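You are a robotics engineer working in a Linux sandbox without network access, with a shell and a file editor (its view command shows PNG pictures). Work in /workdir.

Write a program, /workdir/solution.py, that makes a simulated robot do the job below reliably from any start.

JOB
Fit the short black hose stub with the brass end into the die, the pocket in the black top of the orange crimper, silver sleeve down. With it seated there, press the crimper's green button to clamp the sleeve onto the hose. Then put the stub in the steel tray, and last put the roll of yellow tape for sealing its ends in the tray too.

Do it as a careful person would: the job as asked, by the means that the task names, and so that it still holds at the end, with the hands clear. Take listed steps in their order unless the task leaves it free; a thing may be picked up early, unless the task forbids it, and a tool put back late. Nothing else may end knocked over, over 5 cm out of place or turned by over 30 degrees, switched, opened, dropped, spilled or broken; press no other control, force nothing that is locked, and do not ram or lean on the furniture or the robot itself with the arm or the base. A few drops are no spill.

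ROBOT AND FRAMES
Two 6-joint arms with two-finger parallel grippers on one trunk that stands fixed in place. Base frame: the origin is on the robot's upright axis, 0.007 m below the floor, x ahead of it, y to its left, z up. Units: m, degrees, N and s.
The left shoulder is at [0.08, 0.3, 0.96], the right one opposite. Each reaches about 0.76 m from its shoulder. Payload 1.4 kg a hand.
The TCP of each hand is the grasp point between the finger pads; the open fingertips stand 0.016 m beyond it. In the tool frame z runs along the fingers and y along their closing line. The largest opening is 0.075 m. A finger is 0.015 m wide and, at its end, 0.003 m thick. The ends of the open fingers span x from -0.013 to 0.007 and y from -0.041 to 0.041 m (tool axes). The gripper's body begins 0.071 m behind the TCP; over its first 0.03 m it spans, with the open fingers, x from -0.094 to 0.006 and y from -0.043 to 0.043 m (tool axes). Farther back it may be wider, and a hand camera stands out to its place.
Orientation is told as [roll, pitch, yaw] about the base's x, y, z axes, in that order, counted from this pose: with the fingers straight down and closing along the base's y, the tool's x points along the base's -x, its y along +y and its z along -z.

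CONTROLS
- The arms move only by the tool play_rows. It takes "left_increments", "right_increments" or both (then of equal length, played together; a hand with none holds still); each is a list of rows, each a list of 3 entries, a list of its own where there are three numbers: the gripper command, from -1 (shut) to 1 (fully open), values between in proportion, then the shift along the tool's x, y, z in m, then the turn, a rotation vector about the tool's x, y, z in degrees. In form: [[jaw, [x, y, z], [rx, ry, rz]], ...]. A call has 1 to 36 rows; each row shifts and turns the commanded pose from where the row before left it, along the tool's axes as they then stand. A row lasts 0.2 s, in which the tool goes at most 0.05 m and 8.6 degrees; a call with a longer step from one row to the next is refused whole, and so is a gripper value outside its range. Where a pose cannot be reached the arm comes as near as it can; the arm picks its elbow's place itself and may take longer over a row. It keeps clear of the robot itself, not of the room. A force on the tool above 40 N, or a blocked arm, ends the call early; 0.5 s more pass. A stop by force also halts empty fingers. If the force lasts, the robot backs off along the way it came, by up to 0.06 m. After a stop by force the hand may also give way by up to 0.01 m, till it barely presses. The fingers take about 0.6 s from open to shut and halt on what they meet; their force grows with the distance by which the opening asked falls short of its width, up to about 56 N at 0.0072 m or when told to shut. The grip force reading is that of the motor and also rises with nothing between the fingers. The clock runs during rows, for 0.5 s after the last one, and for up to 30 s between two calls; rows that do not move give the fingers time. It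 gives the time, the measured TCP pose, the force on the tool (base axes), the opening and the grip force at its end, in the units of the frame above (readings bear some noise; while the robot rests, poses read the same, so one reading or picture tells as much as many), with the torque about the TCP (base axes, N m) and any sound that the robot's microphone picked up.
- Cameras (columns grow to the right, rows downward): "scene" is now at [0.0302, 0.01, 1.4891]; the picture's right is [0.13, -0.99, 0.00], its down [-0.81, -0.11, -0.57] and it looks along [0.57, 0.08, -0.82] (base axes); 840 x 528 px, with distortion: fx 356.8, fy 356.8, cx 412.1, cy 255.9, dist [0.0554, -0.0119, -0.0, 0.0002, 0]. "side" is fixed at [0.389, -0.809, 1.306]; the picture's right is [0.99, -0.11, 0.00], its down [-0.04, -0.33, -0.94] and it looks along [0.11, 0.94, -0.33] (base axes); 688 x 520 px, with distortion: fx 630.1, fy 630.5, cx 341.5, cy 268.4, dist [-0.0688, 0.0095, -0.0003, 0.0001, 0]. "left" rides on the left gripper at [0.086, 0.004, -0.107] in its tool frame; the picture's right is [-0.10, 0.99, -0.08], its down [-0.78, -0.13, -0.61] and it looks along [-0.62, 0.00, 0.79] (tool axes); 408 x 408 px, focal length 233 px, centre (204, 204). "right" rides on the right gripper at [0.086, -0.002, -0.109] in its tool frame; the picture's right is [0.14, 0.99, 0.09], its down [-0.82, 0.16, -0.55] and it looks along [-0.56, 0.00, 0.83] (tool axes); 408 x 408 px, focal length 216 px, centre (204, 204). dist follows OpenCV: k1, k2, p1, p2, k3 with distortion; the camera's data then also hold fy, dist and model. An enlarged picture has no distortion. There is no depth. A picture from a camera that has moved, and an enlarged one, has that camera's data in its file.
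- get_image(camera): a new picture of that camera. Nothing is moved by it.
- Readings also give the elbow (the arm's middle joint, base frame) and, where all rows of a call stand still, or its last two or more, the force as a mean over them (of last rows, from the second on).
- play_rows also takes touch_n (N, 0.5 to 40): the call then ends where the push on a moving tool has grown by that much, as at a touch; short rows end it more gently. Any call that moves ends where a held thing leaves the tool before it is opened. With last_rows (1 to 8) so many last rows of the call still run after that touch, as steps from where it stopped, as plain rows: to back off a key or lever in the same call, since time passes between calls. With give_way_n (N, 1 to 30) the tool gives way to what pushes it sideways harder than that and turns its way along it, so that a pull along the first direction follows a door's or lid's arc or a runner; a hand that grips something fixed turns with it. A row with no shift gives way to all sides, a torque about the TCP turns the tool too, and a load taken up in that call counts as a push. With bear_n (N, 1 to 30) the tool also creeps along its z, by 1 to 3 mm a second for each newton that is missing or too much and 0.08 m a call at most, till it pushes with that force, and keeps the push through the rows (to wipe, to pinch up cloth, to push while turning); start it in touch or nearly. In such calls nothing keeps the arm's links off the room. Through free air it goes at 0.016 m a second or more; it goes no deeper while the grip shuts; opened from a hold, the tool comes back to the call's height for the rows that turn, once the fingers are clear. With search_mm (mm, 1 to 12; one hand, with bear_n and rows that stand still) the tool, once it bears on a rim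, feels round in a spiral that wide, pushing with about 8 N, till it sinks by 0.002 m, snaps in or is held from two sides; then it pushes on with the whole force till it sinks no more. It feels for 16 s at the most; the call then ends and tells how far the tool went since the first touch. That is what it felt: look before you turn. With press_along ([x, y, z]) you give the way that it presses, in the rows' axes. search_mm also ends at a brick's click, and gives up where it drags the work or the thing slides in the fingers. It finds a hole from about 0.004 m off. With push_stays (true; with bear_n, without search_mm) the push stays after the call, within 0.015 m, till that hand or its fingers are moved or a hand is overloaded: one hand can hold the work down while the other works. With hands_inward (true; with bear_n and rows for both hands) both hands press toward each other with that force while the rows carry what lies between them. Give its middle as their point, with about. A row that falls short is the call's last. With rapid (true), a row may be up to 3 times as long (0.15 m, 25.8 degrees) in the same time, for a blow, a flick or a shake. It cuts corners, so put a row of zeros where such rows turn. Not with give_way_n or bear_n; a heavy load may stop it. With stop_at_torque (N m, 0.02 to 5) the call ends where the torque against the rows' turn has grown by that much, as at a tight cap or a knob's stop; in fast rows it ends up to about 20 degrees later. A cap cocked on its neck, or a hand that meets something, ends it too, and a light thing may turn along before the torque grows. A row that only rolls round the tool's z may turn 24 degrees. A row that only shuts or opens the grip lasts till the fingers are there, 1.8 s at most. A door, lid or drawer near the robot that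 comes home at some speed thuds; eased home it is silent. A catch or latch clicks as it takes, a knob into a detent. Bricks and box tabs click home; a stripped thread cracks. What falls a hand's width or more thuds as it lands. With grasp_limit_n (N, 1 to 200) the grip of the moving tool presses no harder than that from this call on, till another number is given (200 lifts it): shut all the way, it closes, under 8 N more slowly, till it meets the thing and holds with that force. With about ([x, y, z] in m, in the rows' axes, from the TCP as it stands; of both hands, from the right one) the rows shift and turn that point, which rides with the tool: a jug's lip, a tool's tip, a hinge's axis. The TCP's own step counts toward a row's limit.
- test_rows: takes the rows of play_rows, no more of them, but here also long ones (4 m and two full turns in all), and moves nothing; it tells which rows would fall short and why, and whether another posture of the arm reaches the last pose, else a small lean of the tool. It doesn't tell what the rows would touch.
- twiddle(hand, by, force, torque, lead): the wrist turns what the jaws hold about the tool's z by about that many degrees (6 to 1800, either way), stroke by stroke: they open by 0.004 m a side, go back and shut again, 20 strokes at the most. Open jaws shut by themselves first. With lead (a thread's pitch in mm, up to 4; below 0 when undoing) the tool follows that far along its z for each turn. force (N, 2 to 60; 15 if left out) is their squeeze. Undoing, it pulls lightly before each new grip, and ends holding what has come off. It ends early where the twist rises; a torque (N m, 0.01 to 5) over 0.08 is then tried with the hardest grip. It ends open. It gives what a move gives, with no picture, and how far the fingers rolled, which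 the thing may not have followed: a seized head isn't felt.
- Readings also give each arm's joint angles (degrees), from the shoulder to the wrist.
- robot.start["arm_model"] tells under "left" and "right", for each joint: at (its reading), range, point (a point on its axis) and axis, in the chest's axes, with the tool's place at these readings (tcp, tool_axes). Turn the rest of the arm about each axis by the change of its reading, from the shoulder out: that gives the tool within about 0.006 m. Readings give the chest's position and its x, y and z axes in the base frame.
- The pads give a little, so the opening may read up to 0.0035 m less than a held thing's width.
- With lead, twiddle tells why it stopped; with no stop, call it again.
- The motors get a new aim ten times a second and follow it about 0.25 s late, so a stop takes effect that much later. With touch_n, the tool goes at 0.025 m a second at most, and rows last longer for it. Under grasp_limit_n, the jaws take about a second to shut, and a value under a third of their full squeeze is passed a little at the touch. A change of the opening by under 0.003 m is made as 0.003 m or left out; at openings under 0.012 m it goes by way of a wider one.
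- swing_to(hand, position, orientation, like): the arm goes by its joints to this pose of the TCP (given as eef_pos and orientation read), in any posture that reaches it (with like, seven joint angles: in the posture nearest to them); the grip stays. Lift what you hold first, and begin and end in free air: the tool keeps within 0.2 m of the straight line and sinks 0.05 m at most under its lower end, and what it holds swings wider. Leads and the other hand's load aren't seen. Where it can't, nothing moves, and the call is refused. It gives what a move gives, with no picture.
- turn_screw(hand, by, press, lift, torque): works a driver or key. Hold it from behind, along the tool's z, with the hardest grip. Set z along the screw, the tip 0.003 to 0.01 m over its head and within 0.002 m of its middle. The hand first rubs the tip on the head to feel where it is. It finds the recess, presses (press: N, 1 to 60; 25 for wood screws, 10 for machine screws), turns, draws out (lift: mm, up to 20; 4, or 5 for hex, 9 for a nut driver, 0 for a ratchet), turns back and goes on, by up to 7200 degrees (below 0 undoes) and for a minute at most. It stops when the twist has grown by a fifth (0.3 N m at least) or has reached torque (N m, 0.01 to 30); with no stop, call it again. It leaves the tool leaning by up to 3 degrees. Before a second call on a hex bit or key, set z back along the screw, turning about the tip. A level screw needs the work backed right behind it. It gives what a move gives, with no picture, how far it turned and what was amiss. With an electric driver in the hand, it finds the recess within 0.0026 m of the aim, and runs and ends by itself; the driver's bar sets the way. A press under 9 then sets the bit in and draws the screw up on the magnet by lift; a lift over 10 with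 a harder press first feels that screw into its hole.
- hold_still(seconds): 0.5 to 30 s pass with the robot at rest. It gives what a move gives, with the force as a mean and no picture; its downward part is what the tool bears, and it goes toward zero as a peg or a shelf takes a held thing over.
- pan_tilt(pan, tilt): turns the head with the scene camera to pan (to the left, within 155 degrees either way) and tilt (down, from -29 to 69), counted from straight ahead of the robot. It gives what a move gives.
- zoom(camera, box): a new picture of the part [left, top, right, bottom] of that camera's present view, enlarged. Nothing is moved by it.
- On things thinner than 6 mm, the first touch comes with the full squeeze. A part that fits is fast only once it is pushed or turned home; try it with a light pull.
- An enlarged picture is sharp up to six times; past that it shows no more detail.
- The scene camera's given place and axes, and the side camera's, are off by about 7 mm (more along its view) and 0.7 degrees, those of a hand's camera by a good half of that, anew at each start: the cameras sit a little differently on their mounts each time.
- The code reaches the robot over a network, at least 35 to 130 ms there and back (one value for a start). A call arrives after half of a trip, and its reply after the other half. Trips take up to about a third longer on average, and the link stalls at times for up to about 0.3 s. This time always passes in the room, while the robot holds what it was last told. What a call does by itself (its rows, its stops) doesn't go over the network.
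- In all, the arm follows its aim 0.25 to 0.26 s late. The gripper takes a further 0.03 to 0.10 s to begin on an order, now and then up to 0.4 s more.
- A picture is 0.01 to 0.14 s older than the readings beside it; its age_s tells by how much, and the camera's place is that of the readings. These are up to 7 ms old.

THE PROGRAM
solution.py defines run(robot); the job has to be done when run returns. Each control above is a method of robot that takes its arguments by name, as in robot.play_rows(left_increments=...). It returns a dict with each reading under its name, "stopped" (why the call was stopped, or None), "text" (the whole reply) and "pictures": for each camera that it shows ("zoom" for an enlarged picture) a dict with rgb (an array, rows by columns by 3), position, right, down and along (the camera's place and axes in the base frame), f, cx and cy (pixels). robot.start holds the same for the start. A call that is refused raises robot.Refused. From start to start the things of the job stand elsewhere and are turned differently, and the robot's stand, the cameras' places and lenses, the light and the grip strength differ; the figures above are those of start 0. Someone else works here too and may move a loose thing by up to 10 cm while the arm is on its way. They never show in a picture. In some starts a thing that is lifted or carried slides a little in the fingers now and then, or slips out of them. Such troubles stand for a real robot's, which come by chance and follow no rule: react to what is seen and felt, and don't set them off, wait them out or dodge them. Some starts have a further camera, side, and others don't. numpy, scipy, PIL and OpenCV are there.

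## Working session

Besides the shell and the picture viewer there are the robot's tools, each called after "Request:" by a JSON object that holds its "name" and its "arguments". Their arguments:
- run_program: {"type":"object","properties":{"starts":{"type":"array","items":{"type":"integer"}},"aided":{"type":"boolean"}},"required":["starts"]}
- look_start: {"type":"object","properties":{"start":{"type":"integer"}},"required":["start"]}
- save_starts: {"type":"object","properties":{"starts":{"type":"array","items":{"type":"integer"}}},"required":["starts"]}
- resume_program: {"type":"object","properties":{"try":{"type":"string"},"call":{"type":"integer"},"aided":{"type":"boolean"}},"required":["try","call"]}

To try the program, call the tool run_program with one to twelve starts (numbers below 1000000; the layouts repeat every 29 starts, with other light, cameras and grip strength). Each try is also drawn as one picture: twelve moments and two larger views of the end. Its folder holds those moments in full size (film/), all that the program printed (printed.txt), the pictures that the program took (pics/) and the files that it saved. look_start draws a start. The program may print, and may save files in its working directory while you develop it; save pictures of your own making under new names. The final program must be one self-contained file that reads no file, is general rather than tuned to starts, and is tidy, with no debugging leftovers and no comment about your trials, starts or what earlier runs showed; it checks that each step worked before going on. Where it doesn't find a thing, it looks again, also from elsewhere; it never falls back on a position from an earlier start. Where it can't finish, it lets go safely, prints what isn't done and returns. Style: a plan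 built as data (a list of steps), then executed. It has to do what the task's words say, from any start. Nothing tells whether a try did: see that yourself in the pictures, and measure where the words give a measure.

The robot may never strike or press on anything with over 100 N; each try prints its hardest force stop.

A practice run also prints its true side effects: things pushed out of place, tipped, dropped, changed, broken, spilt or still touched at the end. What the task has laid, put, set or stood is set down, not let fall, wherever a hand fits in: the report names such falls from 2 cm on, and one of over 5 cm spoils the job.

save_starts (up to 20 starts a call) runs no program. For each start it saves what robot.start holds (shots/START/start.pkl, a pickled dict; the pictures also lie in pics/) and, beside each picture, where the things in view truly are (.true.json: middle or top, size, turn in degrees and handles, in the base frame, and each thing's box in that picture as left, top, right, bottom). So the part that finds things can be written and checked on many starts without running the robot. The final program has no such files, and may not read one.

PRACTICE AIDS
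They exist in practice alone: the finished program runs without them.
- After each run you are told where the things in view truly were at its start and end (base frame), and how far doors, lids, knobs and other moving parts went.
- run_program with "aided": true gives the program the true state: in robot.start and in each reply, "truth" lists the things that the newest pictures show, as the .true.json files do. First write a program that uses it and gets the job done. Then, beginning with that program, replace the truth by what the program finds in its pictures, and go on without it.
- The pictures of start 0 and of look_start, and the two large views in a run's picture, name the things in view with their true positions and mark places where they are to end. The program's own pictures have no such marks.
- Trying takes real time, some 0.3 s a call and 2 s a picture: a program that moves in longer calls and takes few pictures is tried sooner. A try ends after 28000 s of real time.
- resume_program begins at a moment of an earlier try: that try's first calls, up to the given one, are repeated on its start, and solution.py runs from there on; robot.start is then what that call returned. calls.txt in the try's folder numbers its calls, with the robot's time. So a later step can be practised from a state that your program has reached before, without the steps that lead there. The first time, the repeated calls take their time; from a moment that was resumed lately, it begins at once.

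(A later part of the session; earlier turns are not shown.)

View /workdir/v/a.png

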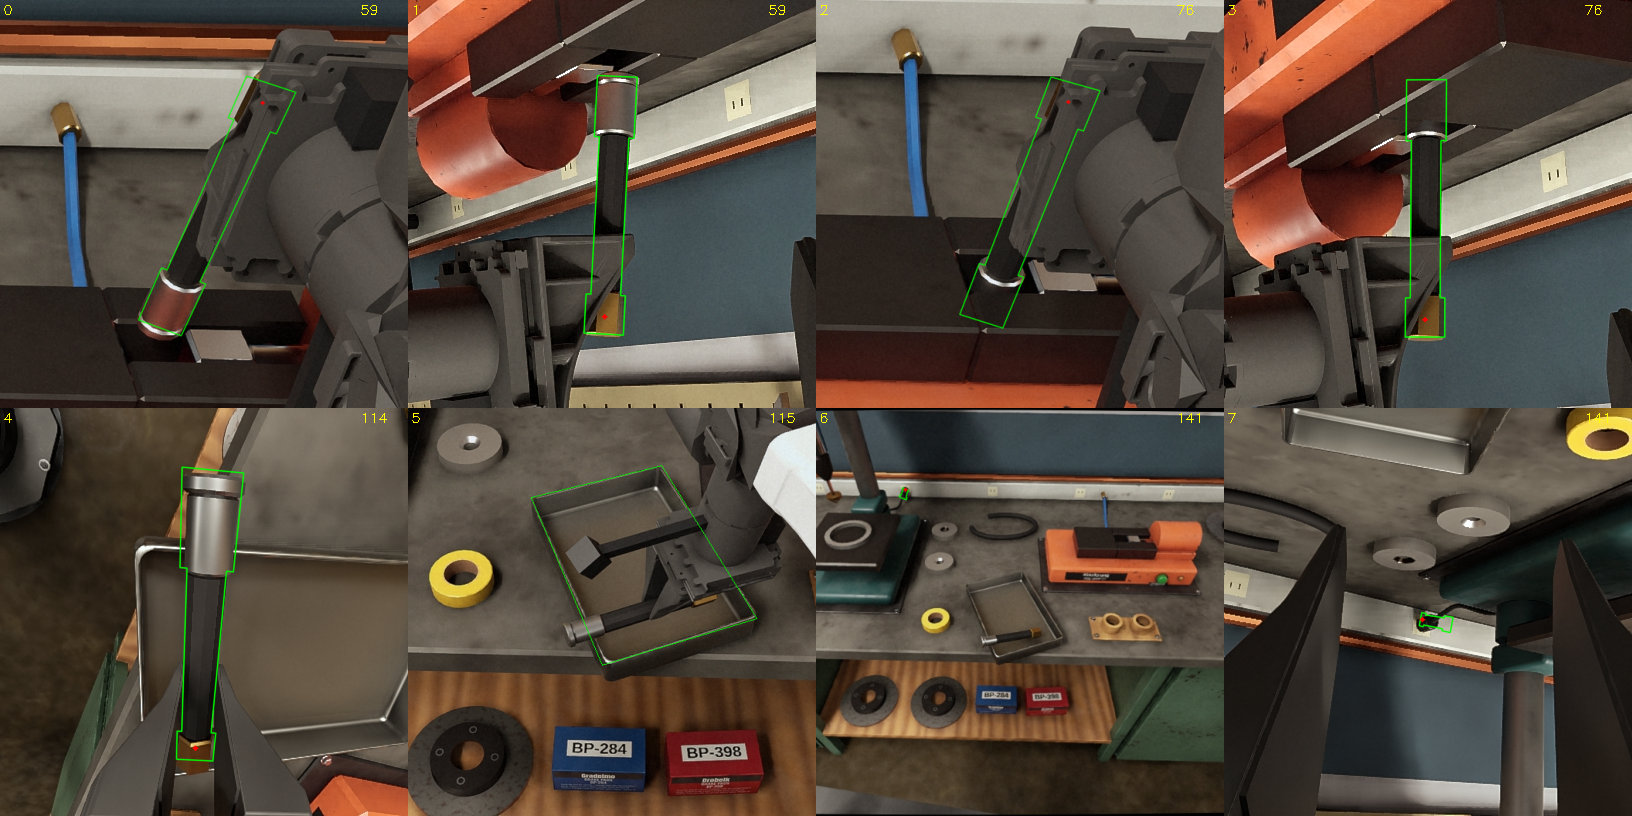

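```bash
cd /workdir && wc -l src/*.py && cat src/a_head.py src/b_view.py
```

```text
   98 src/a_head.py
  140 src/b_view.py
  160 src/c_crimper.py
  126 src/d_stub.py
  111 src/e_things.py
   65 src/f_arm.py
  224 src/g_robot.py
  100 src/gg_room.py
  630 src/h_job.py
 1654 total
"""Crimp the hose stub, then lay it and the roll of tape in the steel tray.

The bolted-down crimper is the common reference: every camera that sees it is
placed against it, which takes out the errors of the camera mounts and of the
arms' readings. Lengths are in metres, angles in degrees.
"""
import collections
import itertools

import cv2
import numpy as np
from scipy import ndimage
from scipy.optimize import differential_evolution, least_squares
from scipy.spatial import ConvexHull
from scipy.spatial.transform import Rotation


class Trouble(Exception):
    """A step did not work."""


# ------------------------------------------------------------------ geometry

UP = np.array([0.0, 0.0, 1.0])
FINGERS_DOWN = np.diag([-1.0, 1.0, -1.0])


def norm(v):
    return np.linalg.norm(v, axis=-1)


def unit(v):
    v = np.asarray(v, float)
    return v / np.maximum(norm(v), 1e-12)[..., None]


def flat(v):
    return np.asarray(v) * [1.0, 1.0, 0.0]


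def bearing(v):
    return np.degrees(np.arctan2(v[1], v[0]))


def rot(axis, degrees):
    c, s = np.cos(np.radians(degrees)), np.sin(np.radians(degrees))
    if axis == "x":
        return np.array([[1, 0, 0], [0, c, -s], [0, s, c]])
    if axis == "y":
        return np.array([[c, 0, s], [0, 1, 0], [-s, 0, c]])
    return np.array([[c, -s, 0], [s, c, 0], [0, 0, 1]])


def turn(vector):
    return cv2.Rodrigues(np.radians(np.asarray(vector, float)))[0]


def turn_vector(matrix):
    return Rotation.from_matrix(matrix).as_rotvec(degrees=True)


def tool_axes(pitch, yaw):
    """Fingers raised by pitch from straight down toward yaw, closing level."""
    return rot("z", yaw) @ rot("y", -pitch) @ FINGERS_DOWN


class Pose:
    """A frame: origin p and axes R (as columns)."""

    def __init__(self, p, R):
        self.p, self.R = np.array(p, float), np.array(R, float)

    def out(self, local):
        return np.asarray(local) @ self.R.T + self.p

    def into(self, points):
        return (np.asarray(points) - self.p) @ self.R

    def shifted(self, by):
        return Pose(self.p + by, self.R)

    def inverse(self):
        return Pose(-self.p @ self.R, self.R.T)

    def __matmul__(self, other):
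        return Pose(self.out(other.p), self.R @ other.R)


def turn_between(a, b):
    """The least turn that takes one direction to another."""
    return turn(unit(np.cross(a, b)) * np.degrees(np.arccos(np.clip(a @ b, -1, 1))))


def axis_pose(origin, axis):
    """A frame of a round thing, with z along its axis."""
    axis = unit(axis)
    side = unit(np.cross(axis, np.eye(3)[np.argmin(np.abs(axis))]))
    return Pose(origin, np.column_stack([side, np.cross(axis, side), axis]))


# ------------------------------------------------------------------ pictures

TONE_FLOOR = 40.0


class View:
    """An undistorted picture with the pose of its camera."""

    def __init__(self, picture):
        self.f = float(picture["f"])
        self.centre = np.array([picture["cx"], picture["cy"]], float) - 0.5
        rgb = np.ascontiguousarray(picture["rgb"], np.uint8)
        if "dist" in picture:
            ideal = np.array([[self.f, 0, self.centre[0]], [0, self.f, self.centre[1]], [0, 0, 1]])
            lens = ideal.copy()
            lens[1, 1] = picture.get("fy", self.f)
            rgb = cv2.undistort(rgb, lens, np.array(picture["dist"], float), None, ideal)
        self.rgb = rgb.astype(np.float32)
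        self.size = np.array(rgb.shape[1::-1])
        u, _, vt = np.linalg.svd(np.column_stack([picture[k] for k in ("right", "down", "along")]))
        self.given = Pose(picture["position"], u @ vt)
        self.pose = self.given
        self.softened = {}
        self.hidden = None

    def hide(self, points):
        """Leave out the part of the picture that a body with these corners covers."""
        if self.hidden is None:
            self.hidden = np.zeros(self.rgb.shape[:2], np.float32)
        cv2.fillConvexPoly(self.hidden, cv2.convexHull(np.int32(self.pixels(points))), 1.0)

    def depth(self, points):
        return self.pose.into(points)[..., 2]

    def pixels(self, points, pose=None):
        q = (pose or self.pose).into(points)
        return self.centre + self.f * q[..., :2] / np.maximum(q[..., 2:], 1e-3)

    def rays(self, pixels):
        xy = (np.asarray(pixels, float) - self.centre) / self.f
        return unit(np.concatenate([xy, np.ones_like(xy[..., :1])], -1)) @ self.pose.R.T

    def at_height(self, pixels, z):
        rays = self.rays(pixels)
        return self.pose.p + rays * (z - self.pose.p[2]) / np.minimum(rays[..., 2:], -1e-3)

    def inside(self, pixels, margin=2):
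        return np.all((pixels >= margin) & (pixels <= self.size - 1 - margin), -1)

    def tones(self, pixels, softness):
        """Logarithmic colours at pixels, blurred by about softness pixels."""
        level = int(np.clip(round(2 * np.log2(softness)), -1, 6))
        if level not in self.softened:
            self.softened[level] = np.log(blur(self.rgb, 2 ** (level / 2)) + TONE_FLOOR)
        return sample(self.softened[level], pixels)

    def contrast(self, points, outward, width):
        """Strength (0 to 1) of the edge at points, and whether it is lighter outward."""
        scale = self.f / max(np.median(self.depth(points.reshape(-1, 3)[::17])), 0.03)
        pixels = self.pixels(points)
        reach = max(width * scale, 1.2)
        step = unit(self.pixels(points + 1e-4 * outward) - pixels) * reach
        change = self.tones(pixels + step, reach / 2.5) - self.tones(pixels - step, reach / 2.5)
        size = np.maximum(norm(change) - 0.03, 0)
        strength, lighter = size / (size + 0.3) * self.inside(pixels), change.sum(-1) > 0
        if self.hidden is None:
            return strength, lighter
        hidden = sample(self.hidden, pixels) > 0.5
        return np.where(hidden, 0.4, strength), lighter | hidden

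    def colours(self, points):
        return np.exp(self.tones(self.pixels(points), 1.0)) - TONE_FLOOR

    def grid(self, step):
        return np.stack(np.meshgrid(*(np.arange(0.0, n, step) for n in self.size)), -1)


def sample(image, pixels):
    """Bilinear values of a picture at pixels (..., 2)."""
    points = np.asarray(pixels, np.float32).reshape(-1, 2)
    padded = np.pad(points, ((0, -len(points) % 1024), (0, 0))).reshape(-1, 1024, 2)
    values = cv2.remap(image, padded, None, cv2.INTER_LINEAR, borderMode=cv2.BORDER_REPLICATE)
    values = values.reshape((-1,) + image.shape[2:])[:len(points)]
    return values.reshape(np.shape(pixels)[:-1] + image.shape[2:])


def blur(image, sigma):
    return cv2.GaussianBlur(image, (0, 0), sigma)


def peaks(response):
    """Sub-sample place (from the middle) and height of each row's maximum."""
    rows = np.arange(len(response))
    best = np.clip(response.argmax(1), 1, response.shape[1] - 2)
    a, b, c = (response[rows, best + k] for k in (-1, 0, 1))
    fine = np.clip(0.5 * (a - c) / np.minimum(a - 2 * b + c, -1e-9), -1, 1)
    return best + fine - (response.shape[1] - 1) / 2, b


def falling_edges(image, pixels, normals, reach):
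    """Offset and strength of the steepest fall of a picture along each normal."""
    steps = np.arange(-reach - 1, reach + 2.0)
    profile = sample(image, pixels[:, None] + normals[:, None] * steps[:, None])
    return peaks((profile[:, :-2] - profile[:, 2:]) * (1 - 0.3 * (steps[1:-1] / reach) ** 2))


def robust_fit(misses, start, spread, scale):
    """Parameters that make the misses small, outliers aside, under a prior round zero."""
    x, spread = np.array(start, float), np.asarray(spread, float)
    for _ in range(6):
        miss = misses(x)
        slope = np.column_stack([misses(x + d) - miss for d in np.diag(spread * 1e-3)]) / 1e-3
        weight = 1 / (scale ** 2 + miss ** 2) * min(1.0, 40 / len(miss))
        normal = slope.T @ (slope * weight[:, None]) + np.eye(len(x))
        x = x - spread * np.linalg.solve(normal, slope.T @ (weight * miss) + x / spread)
    return x


def search(score, spread, coarse, fine, count=2000, pull=0.004):
    """Parameters near zero with the best score(candidates, edge width), and that score."""
    dice = np.random.default_rng(1)
    tries = dice.normal(size=(count, len(spread))) * dice.uniform(0.3, 1.6, (count, 1))
    for width in np.r_[np.geomspace(coarse, fine, 10), [fine] * 5]:
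        value = score(tries * spread, width)
        order = np.argsort(pull * (tries ** 2).sum(1) - value)[:24]
        best = tries[order]
        a, b, c = best[dice.integers(len(best), size=(3, 300))]
        jitter = dice.normal(size=a.shape) * dice.uniform(0, 0.4, (len(a), 1)) * width / coarse
        tries = np.vstack([best, a + dice.uniform(0, 1, (len(a), 1)) * (b - c) + jitter])
    return best[0] * spread, value[order[0]]


def blobs(mask, least):
    """Pixel lists of a mask's connected parts, the largest first."""
    count, labels, stats, _ = cv2.connectedComponentsWithStats(mask.astype(np.uint8))
    order = sorted(range(1, count), key=lambda i: -stats[i, cv2.CC_STAT_AREA])
    return [np.argwhere(labels == i)[:, ::-1].astype(float)
            for i in order[:30] if stats[i, cv2.CC_STAT_AREA] >= least]
```

```bash
cd /workdir && cat src/f_arm.py src/g_robot.py src/gg_room.py
```

```text
# ---------------------------------------------------------------- kinematics

UPPER_ARM = 0.264
FOREARM = np.array([0.245, 0.0, 0.060])
SHOULDER_LINK = np.array([0.020, 0.0, 0.0])
WRIST_LINK = np.array([0.074, 0.0, 0.0])
TOOL_LINK = np.array([0.044, 0.0, 0.1663])
JOINT_LOW = np.array([-140, -80, 17, -86, -86, -115])
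JOINT_HIGH = np.array([140, 112, 166, 86, 86, 115])
FULL_OPENING = 0.075
FINGERTIP = 0.016
FINGER_OUTLINE = np.array([
    [-0.0295, 0.0002, -0.020], [-0.0226, 0.0002, -0.008], [-0.0143, 0.0002, 0.004],
    [-0.0046, 0.0002, 0.014], [0.007, 0.0002, 0.014], [0.007, 0.0026, 0.014],
    [0.007, 0.0058, -0.004], [0.007, 0.0078, -0.014], [0.007, 0.0146, -0.030]])


def forward(q):
    """Tool pose for six joint angles, from the arm's upright axis at shoulder height."""
    R = rot("z", q[0])
    p = R @ SHOULDER_LINK
    for angle, link in ((q[1], UP * UPPER_ARM), (q[2] - 90, FOREARM), (q[3], WRIST_LINK)):
        R = R @ rot("y", angle)
        p = p + R @ link
    R = R @ rot("z", q[4]) @ rot("x", q[5]) @ rot("y", 90)
    return Pose(p + R @ TOOL_LINK, R)


def inverse(pose):
    """Joint angles for a tool pose, and the reach that is left (below 0: too far)."""
    wrist = pose.out(-TOOL_LINK)
    swing = bearing(wrist)
    wrist, fingers = rot("z", -swing) @ wrist, rot("z", -swing) @ pose.R[:, 2]
    dip = np.degrees(np.arctan2(-fingers[2], fingers[0]))
    aside = np.degrees(np.arcsin(np.clip(fingers[1], -1, 1)))
    out, _, up = wrist - rot("y", dip) @ WRIST_LINK - SHOULDER_LINK
    span, lower = np.hypot(out, up), norm(FOREARM)
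    bend = np.arccos(np.clip((span ** 2 - UPPER_ARM ** 2 - lower ** 2) / (2 * UPPER_ARM * lower), -1, 0.995))
    lift = np.degrees(np.arctan2(out, up) - np.arctan2(lower * np.sin(bend), UPPER_ARM + lower * np.cos(bend)))
    elbow = np.degrees(bend + np.arctan2(FOREARM[2], FOREARM[0]))
    rest = (rot("z", swing) @ rot("y", dip) @ rot("z", aside)).T @ pose.R @ rot("y", -90)
    roll = np.degrees(np.arctan2(rest[2, 1], rest[1, 1]))
    return np.array([swing, lift, elbow, dip - lift - elbow + 90, aside, roll]), UPPER_ARM + lower - span


def fit_mount(view, opening):
    """A hand camera's true pose in the tool frame (given as view.pose), from the open fingers."""
    corners = FINGER_OUTLINE + [0, opening / 2, 0]
    points, ways = [], []
    for side in (1, -1):
        for a, b in zip(corners * [1, side, 1], corners[1:] * [1, side, 1]):
            count = 2 + int(norm(b - a) / 0.004)
            points += [a + (b - a) * (k + 0.5) / count for k in range(count)]
            ways += [(b - a) * side] * count
    points = np.array(points)
    outward = unit(np.cross(ways, points - view.pose.p))

    def score(x, width):
        strength, lighter = view.contrast(points - (x @ view.pose.R.T)[:, None], outward, width)
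        return (strength * np.where(lighter, 1, -0.3)).mean(1)

    shift, value = search(score, np.array([0.0035, 0.0035, 0.005]), 0.002, 0.0004, pull=0.001)
    return view.pose.shifted(view.pose.R @ shift), value


# --------------------------------------------------------------------- robot

JOINT_FRICTION = np.array([0.15, 0.45, 0.45, 0.4, 0.3, 0.2])
ERROR_SPREAD = np.array([0.7, 0.8, 0.8, 3.5, 2.5, 3.5, 0.03, 0.03, 0.03, 0.3, 0.3, 0.3])


class Link:
    """The robot's controls, with its newest readings."""

    def __init__(self, robot):
        self.robot, self.state = robot, robot.start

    def call(self, control, **arguments):
        try:
            reply = getattr(self.robot, control)(**arguments)
        except self.robot.Refused as refusal:
            raise Trouble(f"{control} was refused: {refusal}") from None
        if "left_eef_pos" in reply:
            self.state = reply
        return reply

    def picture(self, camera, whole, points, margin):
        """A new picture; given points, enlarged round them as they lie in the view whole."""
        if points is None:
            return View(self.call("get_image", camera=camera)["pictures"][camera])
        pixels = np.clip(whole.pixels(np.reshape(points, (-1, 3))), 0, whole.size)
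        low, high = pixels.min(0), pixels.max(0)
        size = whole.size * np.clip(((high - low + 2 * margin * whole.f) / whole.size).max(), 1 / 6, 1)
        corner = np.clip((low + high - size) / 2, 0, whole.size - size)
        part = [int(v) for v in np.r_[corner, corner + size]]
        return View(self.call("zoom", camera=camera, box=part)["pictures"]["zoom"])


class Head:
    """The scene camera, with the correction of its mount."""

    def __init__(self, link):
        self.link = link
        self.correction = Pose(np.zeros(3), np.eye(3))
        self.whole = View(link.robot.start["pictures"]["scene"])
        self.aim = None

    def turn_to(self, pan, tilt):
        self.aim = pan, tilt
        self.link.call("pan_tilt", pan=pan, tilt=tilt)
        self.link.call("hold_still", seconds=0.5)
        return self.look()

    def look(self, points=None, margin=0.03):
        self.whole.pose = self.whole.given @ self.correction
        view = self.link.picture("scene", self.whole, points, margin)
        view.pose = view.given @ self.correction
        if points is None:
            self.whole = view
        return view


class Arm:
    """One arm and its camera. Poses are true ones; self.error links them to the readings."""

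    def __init__(self, link, hand):
        start = link.robot.start
        self.link, self.hand = link, hand
        self.base = flat(start["arm_model"][hand]["point"][0]) + start["chest position"]
        self.side = np.sign(self.base[1])
        self.error = np.zeros(12)    # joint offsets, shift of the base, turn of the camera
        self.command = self.reading()
        self.aim = self.joints()
        self.sag, self.heading = np.zeros(6), np.zeros(6)
        self.jaw = 1.0
        self.whole = View(start["pictures"][hand])
        self.mount = self.given_mount = self.reading().inverse() @ self.whole.given
        self.sightings = []
        self.load, self.load_shape = None, None

    def reading(self):
        angles = Rotation.from_euler("xyz", self.link.state[f"{self.hand}_orientation"], degrees=True)
        return Pose(self.link.state[f"{self.hand}_eef_pos"], angles.as_matrix() @ FINGERS_DOWN)

    def opening(self):
        return self.link.state[f"{self.hand}_gripper_width"]

    def joints(self, reading=None):
        return inverse((reading or self.reading()).shifted(-self.base))[0]

    def pose_at(self, joints, error=None):
        error = self.error if error is None else error
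        return forward(joints + error[:6]).shifted(self.base + error[6:9])

    def camera_at(self, joints, error):
        return self.pose_at(joints, error) @ Pose(np.zeros(3), turn(error[9:])) @ self.mount

    def pose(self):
        return self.pose_at(self.joints())

    def solve(self, pose):
        joints, reach = inverse(pose.shifted(-self.base - self.error[6:9]))
        return joints - self.error[:6], reach

    def spare_reach(self, pose):
        """About how far a pose lies within the arm's reach and its joints' ranges."""
        joints, reach = self.solve(pose)
        return min(reach, 0.003 * min(np.delete(joints - JOINT_LOW, 2).min(), (JOINT_HIGH - joints).min()))

    def nearest(self, pose):
        return self.pose_at(np.clip(self.solve(pose)[0], JOINT_LOW, JOINT_HIGH))

    def aimed(self):
        return self.pose_at(self.aim)

    def facing(self, point):
        return bearing(point - self.base - self.error[6:9])

    def look(self, points=None, margin=0.12):
        self.whole.pose = self.camera_at(self.joints(), self.error)
        view = self.link.picture(self.hand, self.whole, points, margin)
        view.joints = self.joints(view.given @ self.given_mount.inverse())
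        view.pose = self.camera_at(view.joints, self.error)
        return view

    def learn(self, view, spot):
        """Refit the errors of the readings, given a view whose pose is true round spot."""
        self.sightings.append((view.joints, view.pose, spot))
        rest = self.joints(Pose(self.base + [0.28, 0, -0.06], FINGERS_DOWN))

        def misses(error):
            parts = [error / ERROR_SPREAD, (self.pose_at(rest, error).p - self.pose_at(rest, 0 * error).p) / 0.007]
            for joints, true, point in self.sightings:
                camera = self.camera_at(joints, error)
                parts += [(camera.into(point) - true.into(point)) / 0.0015, turn_vector(camera.R @ true.R.T) / 0.4]
            return np.concatenate(parts)

        self.error = least_squares(misses, self.error, x_scale=ERROR_SPREAD, loss="soft_l1", f_scale=2.5).x

    def send(self, poses, **options):
        """Play commanded poses as rows; False where the robot stopped or fell short."""
        rows, ends = [], []
        for start, end in zip([self.command] + poses, poses):
            twist = turn_vector(start.R.T @ end.R)
            count = 1 + int(max(norm(end.p - start.p) / 0.049, norm(twist) / 8.5))
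            for k in range(count):
                shift = (end.p - start.p) / count
                rows.append([self.jaw, (shift @ start.R @ turn(twist * k / count)).tolist(), (twist / count).tolist()])
                ends.append(Pose(start.p + shift * (k + 1), start.R @ turn(twist * (k + 1) / count)))
        for k in range(0, len(rows), 36):
            reply = self.link.call("play_rows", **{f"{self.hand}_increments": rows[k:k + 36]}, **options)
            self.command = ends[k:k + 36][-1]
            if reply["stopped"] or "out of reach" in reply["text"]:
                self.command, self.aim = self.reading(), self.joints()
                self.sag, self.heading = np.zeros(6), np.zeros(6)
                return False
        return True

    def follow(self, path, **options):
        """Pass through true poses, leading each joint by its friction and its sag."""
        poses = []
        for pose in path:
            joints = np.clip(self.solve(pose)[0], JOINT_LOW, JOINT_HIGH)
            self.heading = np.clip(self.heading + (joints - self.aim) / 0.15, -1, 1)
            self.aim = joints
            led = np.clip(joints + self.sag + JOINT_FRICTION * self.heading, JOINT_LOW - 1, JOINT_HIGH + 1)
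            poses.append(forward(np.maximum(led, [-180, -180, 19, -180, -180, -180])).shifted(self.base))
        return self.send(poses + poses[-1:], **options)

    def slide(self, goal, step=0.02, **options):
        """Go in a straight line."""
        start = self.aimed()
        twist = turn_vector(start.R.T @ goal.R)
        count = 1 + int(max(norm(goal.p - start.p) / step, norm(twist) / 6))
        return self.follow([Pose(start.p + (goal.p - start.p) * t, start.R @ turn(twist * t))
                            for t in np.arange(1, count + 1) / count], **options)

    def arc(self, start, goal):
        """Poses along an eased arc round the arm's upright axis."""
        def terms(pose):
            q = self.solve(pose)[0] + self.error[:6]
            out = pose.p - self.base
            return np.array([bearing(out), norm(out[:2]), out[2], q[0], q[1] + q[2] + q[3], q[4], q[5]])

        a, b = terms(start), terms(goal)
        count = 2 + int(max(norm(goal.p - start.p) / 0.035, np.abs(b - a)[3:].sum() / 9,
                            norm(turn_vector(start.R.T @ goal.R)) / 6))
        path = []
        for t in np.arange(1, count + 1) / count:
            way, out, up, swing, dip, aside, roll = a + (b - a) * (t - 0.05 * np.sin(2 * np.pi * t))
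            path.append(Pose(self.base + rot("z", way) @ [out, 0, up], forward([swing, 0, 0, dip, aside, roll]).R))
        return path

    def travel(self, *goals):
        """Go through free air by way of these poses."""
        stations = [self.aimed(), *goals]
        if not self.follow([pose for a, b in zip(stations, goals) for pose in self.arc(a, b)]):
            raise Trouble(f"the {self.hand} arm was stopped on its way")

    def settle(self, tolerance=0.0015, rounds=4):
        """Work off what the soft joints still lack to the pose that was aimed at."""
        goal = self.aimed()
        for _ in range(rounds):
            now = self.pose()
            if norm(goal.p - now.p) < tolerance and norm(turn_vector(goal.R @ now.R.T)) < 600 * tolerance:
                break
            miss = self.aim - self.joints()
            if self.aim[2] < 32:    # nearly stretched: the elbow hardly moves the hand
                miss += np.array([0, 0.49, -1, 0.51, 0, 0]) * (miss[2] - np.clip(miss[2], -0.7, 0.7))
            self.heading = np.clip(self.heading + miss / 0.3, -1, 1)
            self.sag = np.clip(self.sag + 0.8 * miss, -4, 4)
            self.follow([goal])

    def go(self, goal, step=0.02, tolerance=0.0015):
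        if not self.slide(goal, step):
            raise Trouble(f"the {self.hand} arm was stopped on its way")
        self.settle(tolerance)

    def grip(self, opening, force=200):
        """Set the fingers and wait till they rest; gives their opening."""
        self.jaw = float(np.clip(2 * opening / FULL_OPENING - 1, -1, 1))
        for k in range(4):
            before = self.opening()
            self.send([self.command], grasp_limit_n=force)
            if abs(self.opening() - opening) < 0.001 or (k and abs(self.opening() - before) < 0.0007):
                break
        return self.opening()


# ------------------------------------------------------------- keeping clear

def lattice(low, high, step=0.015):
    """Points on the faces of a box."""
    ticks = [np.linspace(a, b, 2 + int((b - a) / step)) for a, b in zip(low, high)]
    points = np.stack(np.meshgrid(*ticks), -1).reshape(-1, 3)
    return np.unique(points[((points == low) | (points == high)).any(1)], axis=0)


def tube(radius, length, around, along):
    return np.array([rot("z", angle) @ [radius, 0, level]
                     for angle in np.arange(around) * 360 / around for level in np.linspace(0, length, along)])


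STUB_SHAPE = tube(STUB_RADIUS, STUB_LENGTH, 8, 9)
TAPE_SHAPE = tube(TAPE_RADIUS, TAPE_HEIGHT, 20, 2)
TIP_SHAPE = np.vstack([lattice([-0.007, 0, 0.016], [0.007, 0.003, 0.016]),
                       lattice([-0.016, 0, 0.002], [0.007, 0.005, 0.002])])
FINGER_SHAPE = np.vstack([lattice([back, 0, z], [0.007, thick, z]) for z, back, thick in
                          ((-0.014, -0.027, 0.008), (-0.03, -0.036, 0.015),
                           (-0.047, -0.048, 0.022), (-0.065, -0.06, 0.028))])
BODY_SHAPE = np.vstack([lattice([-0.094, -0.045, -0.101], [0.006, 0.045, -0.071], 0.02),
                        lattice([-0.079, -0.035, -0.2], [-0.009, 0.035, -0.125], 0.04)])
CAMERA_SHAPE = lattice([0.076, -0.018, -0.138], [0.114, 0.018, -0.098], 0.02)


def hand_shapes(arm, opening):
    """Points in the tool frame for each part of a hand and its load, with the room that it should have."""
    def pair(finger):
        finger = finger + [0, opening / 2, 0]
        return np.vstack([finger, finger * [1, -1, 1]])

    shapes = [(pair(TIP_SHAPE), 0.008), (pair(FINGER_SHAPE), 0.014), (BODY_SHAPE, 0.02), (CAMERA_SHAPE, 0.016)]
    if arm.load is not None:
        shapes.append((arm.load.out(arm.load_shape), 0.014))
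    return shapes


class Room:
    """The bench and boxes (frame, lowest corner, highest corner) round the things on it."""

    def __init__(self, bench, boxes):
        self.bench = bench
        self.axes = np.array([frame.R for frame, _, _ in boxes])
        self.middles = np.array([[frame.out(np.add(low, high) / 2)] for frame, low, high in boxes])
        self.halves = np.array([[np.subtract(high, low) / 2] for _, low, high in boxes])

    def gaps(self, points):
        """Distance of each box from the nearest of these points (below 0: inside it)."""
        over = np.abs((points - self.middles) @ self.axes) - self.halves
        return (norm(np.maximum(over, 0)) + np.minimum(over.max(-1), 0)).min(1)

    def leeway(self, shapes, pose):
        """Each gap round a hand, as a share of the room that it should have."""
        shares = [self.gaps(pose.out(points)) / room for points, room in shapes]
        shares += [[(pose.out(points)[:, 2].min() - self.bench) / room] for points, room in shapes[1:4]]
        return np.concatenate(shares)


def choose_pose(arm, room, opening, option, bounds, least_leeway=0.0):
    """The best pose from option(*values), or None if none will do.

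    An option gives the pose, any poses that have to follow from it, and its drawback.
    """
    shapes = hand_shapes(arm, opening)

    def cost(values):
        *poses, drawback = option(*values)
        reaches = np.array([arm.spare_reach(pose) for pose in poses])
        if reaches.min() < -0.02:
            return 500 - 100 * reaches.min()
        shares = np.concatenate([reaches / 0.012, *(room.leeway(shapes, pose) for pose in poses)])
        return drawback + (np.maximum(1 - shares, 0) ** 2).sum() + 20 * np.maximum(0.1 - shares, 0).sum()

    for seed in range(3):
        found = differential_evolution(cost, bounds, seed=seed, popsize=25, maxiter=30 + 20 * seed,
                                       tol=0, atol=0.01, polish=False)
        pose = option(*found.x)[0]
        if arm.spare_reach(pose) > -0.001 and room.leeway(shapes, pose).min() > least_leeway:
            return pose
    return None


def move(arm, room, goal):
    """Go to a pose by the lowest way that keeps the hand and its load well clear of things."""
    start, shapes = arm.aimed(), hand_shapes(arm, arm.opening())
    best, best_leeway = None, -np.inf
    for height in room.bench + np.array([0.0, 0.12, 0.16, 0.2, 0.24, 0.28, 0.33]):
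        stations = [start, *(pose.shifted(UP * (height - pose.p[2]))
                             for pose in (start, goal) if pose.p[2] < height), goal]
        path = [arm.nearest(pose) for a, b in zip(stations, stations[1:]) for pose in arm.arc(a, b)]
        leeway = min(room.leeway(shapes, pose).min()
                     - 2 * min(norm(pose.p - start.p), norm(pose.p - goal.p), 0.08) / 0.08 for pose in path)
        if leeway > best_leeway + 0.05:
            best, best_leeway = stations, leeway
        if leeway > 0:
            break
    arm.travel(*best[1:])
```

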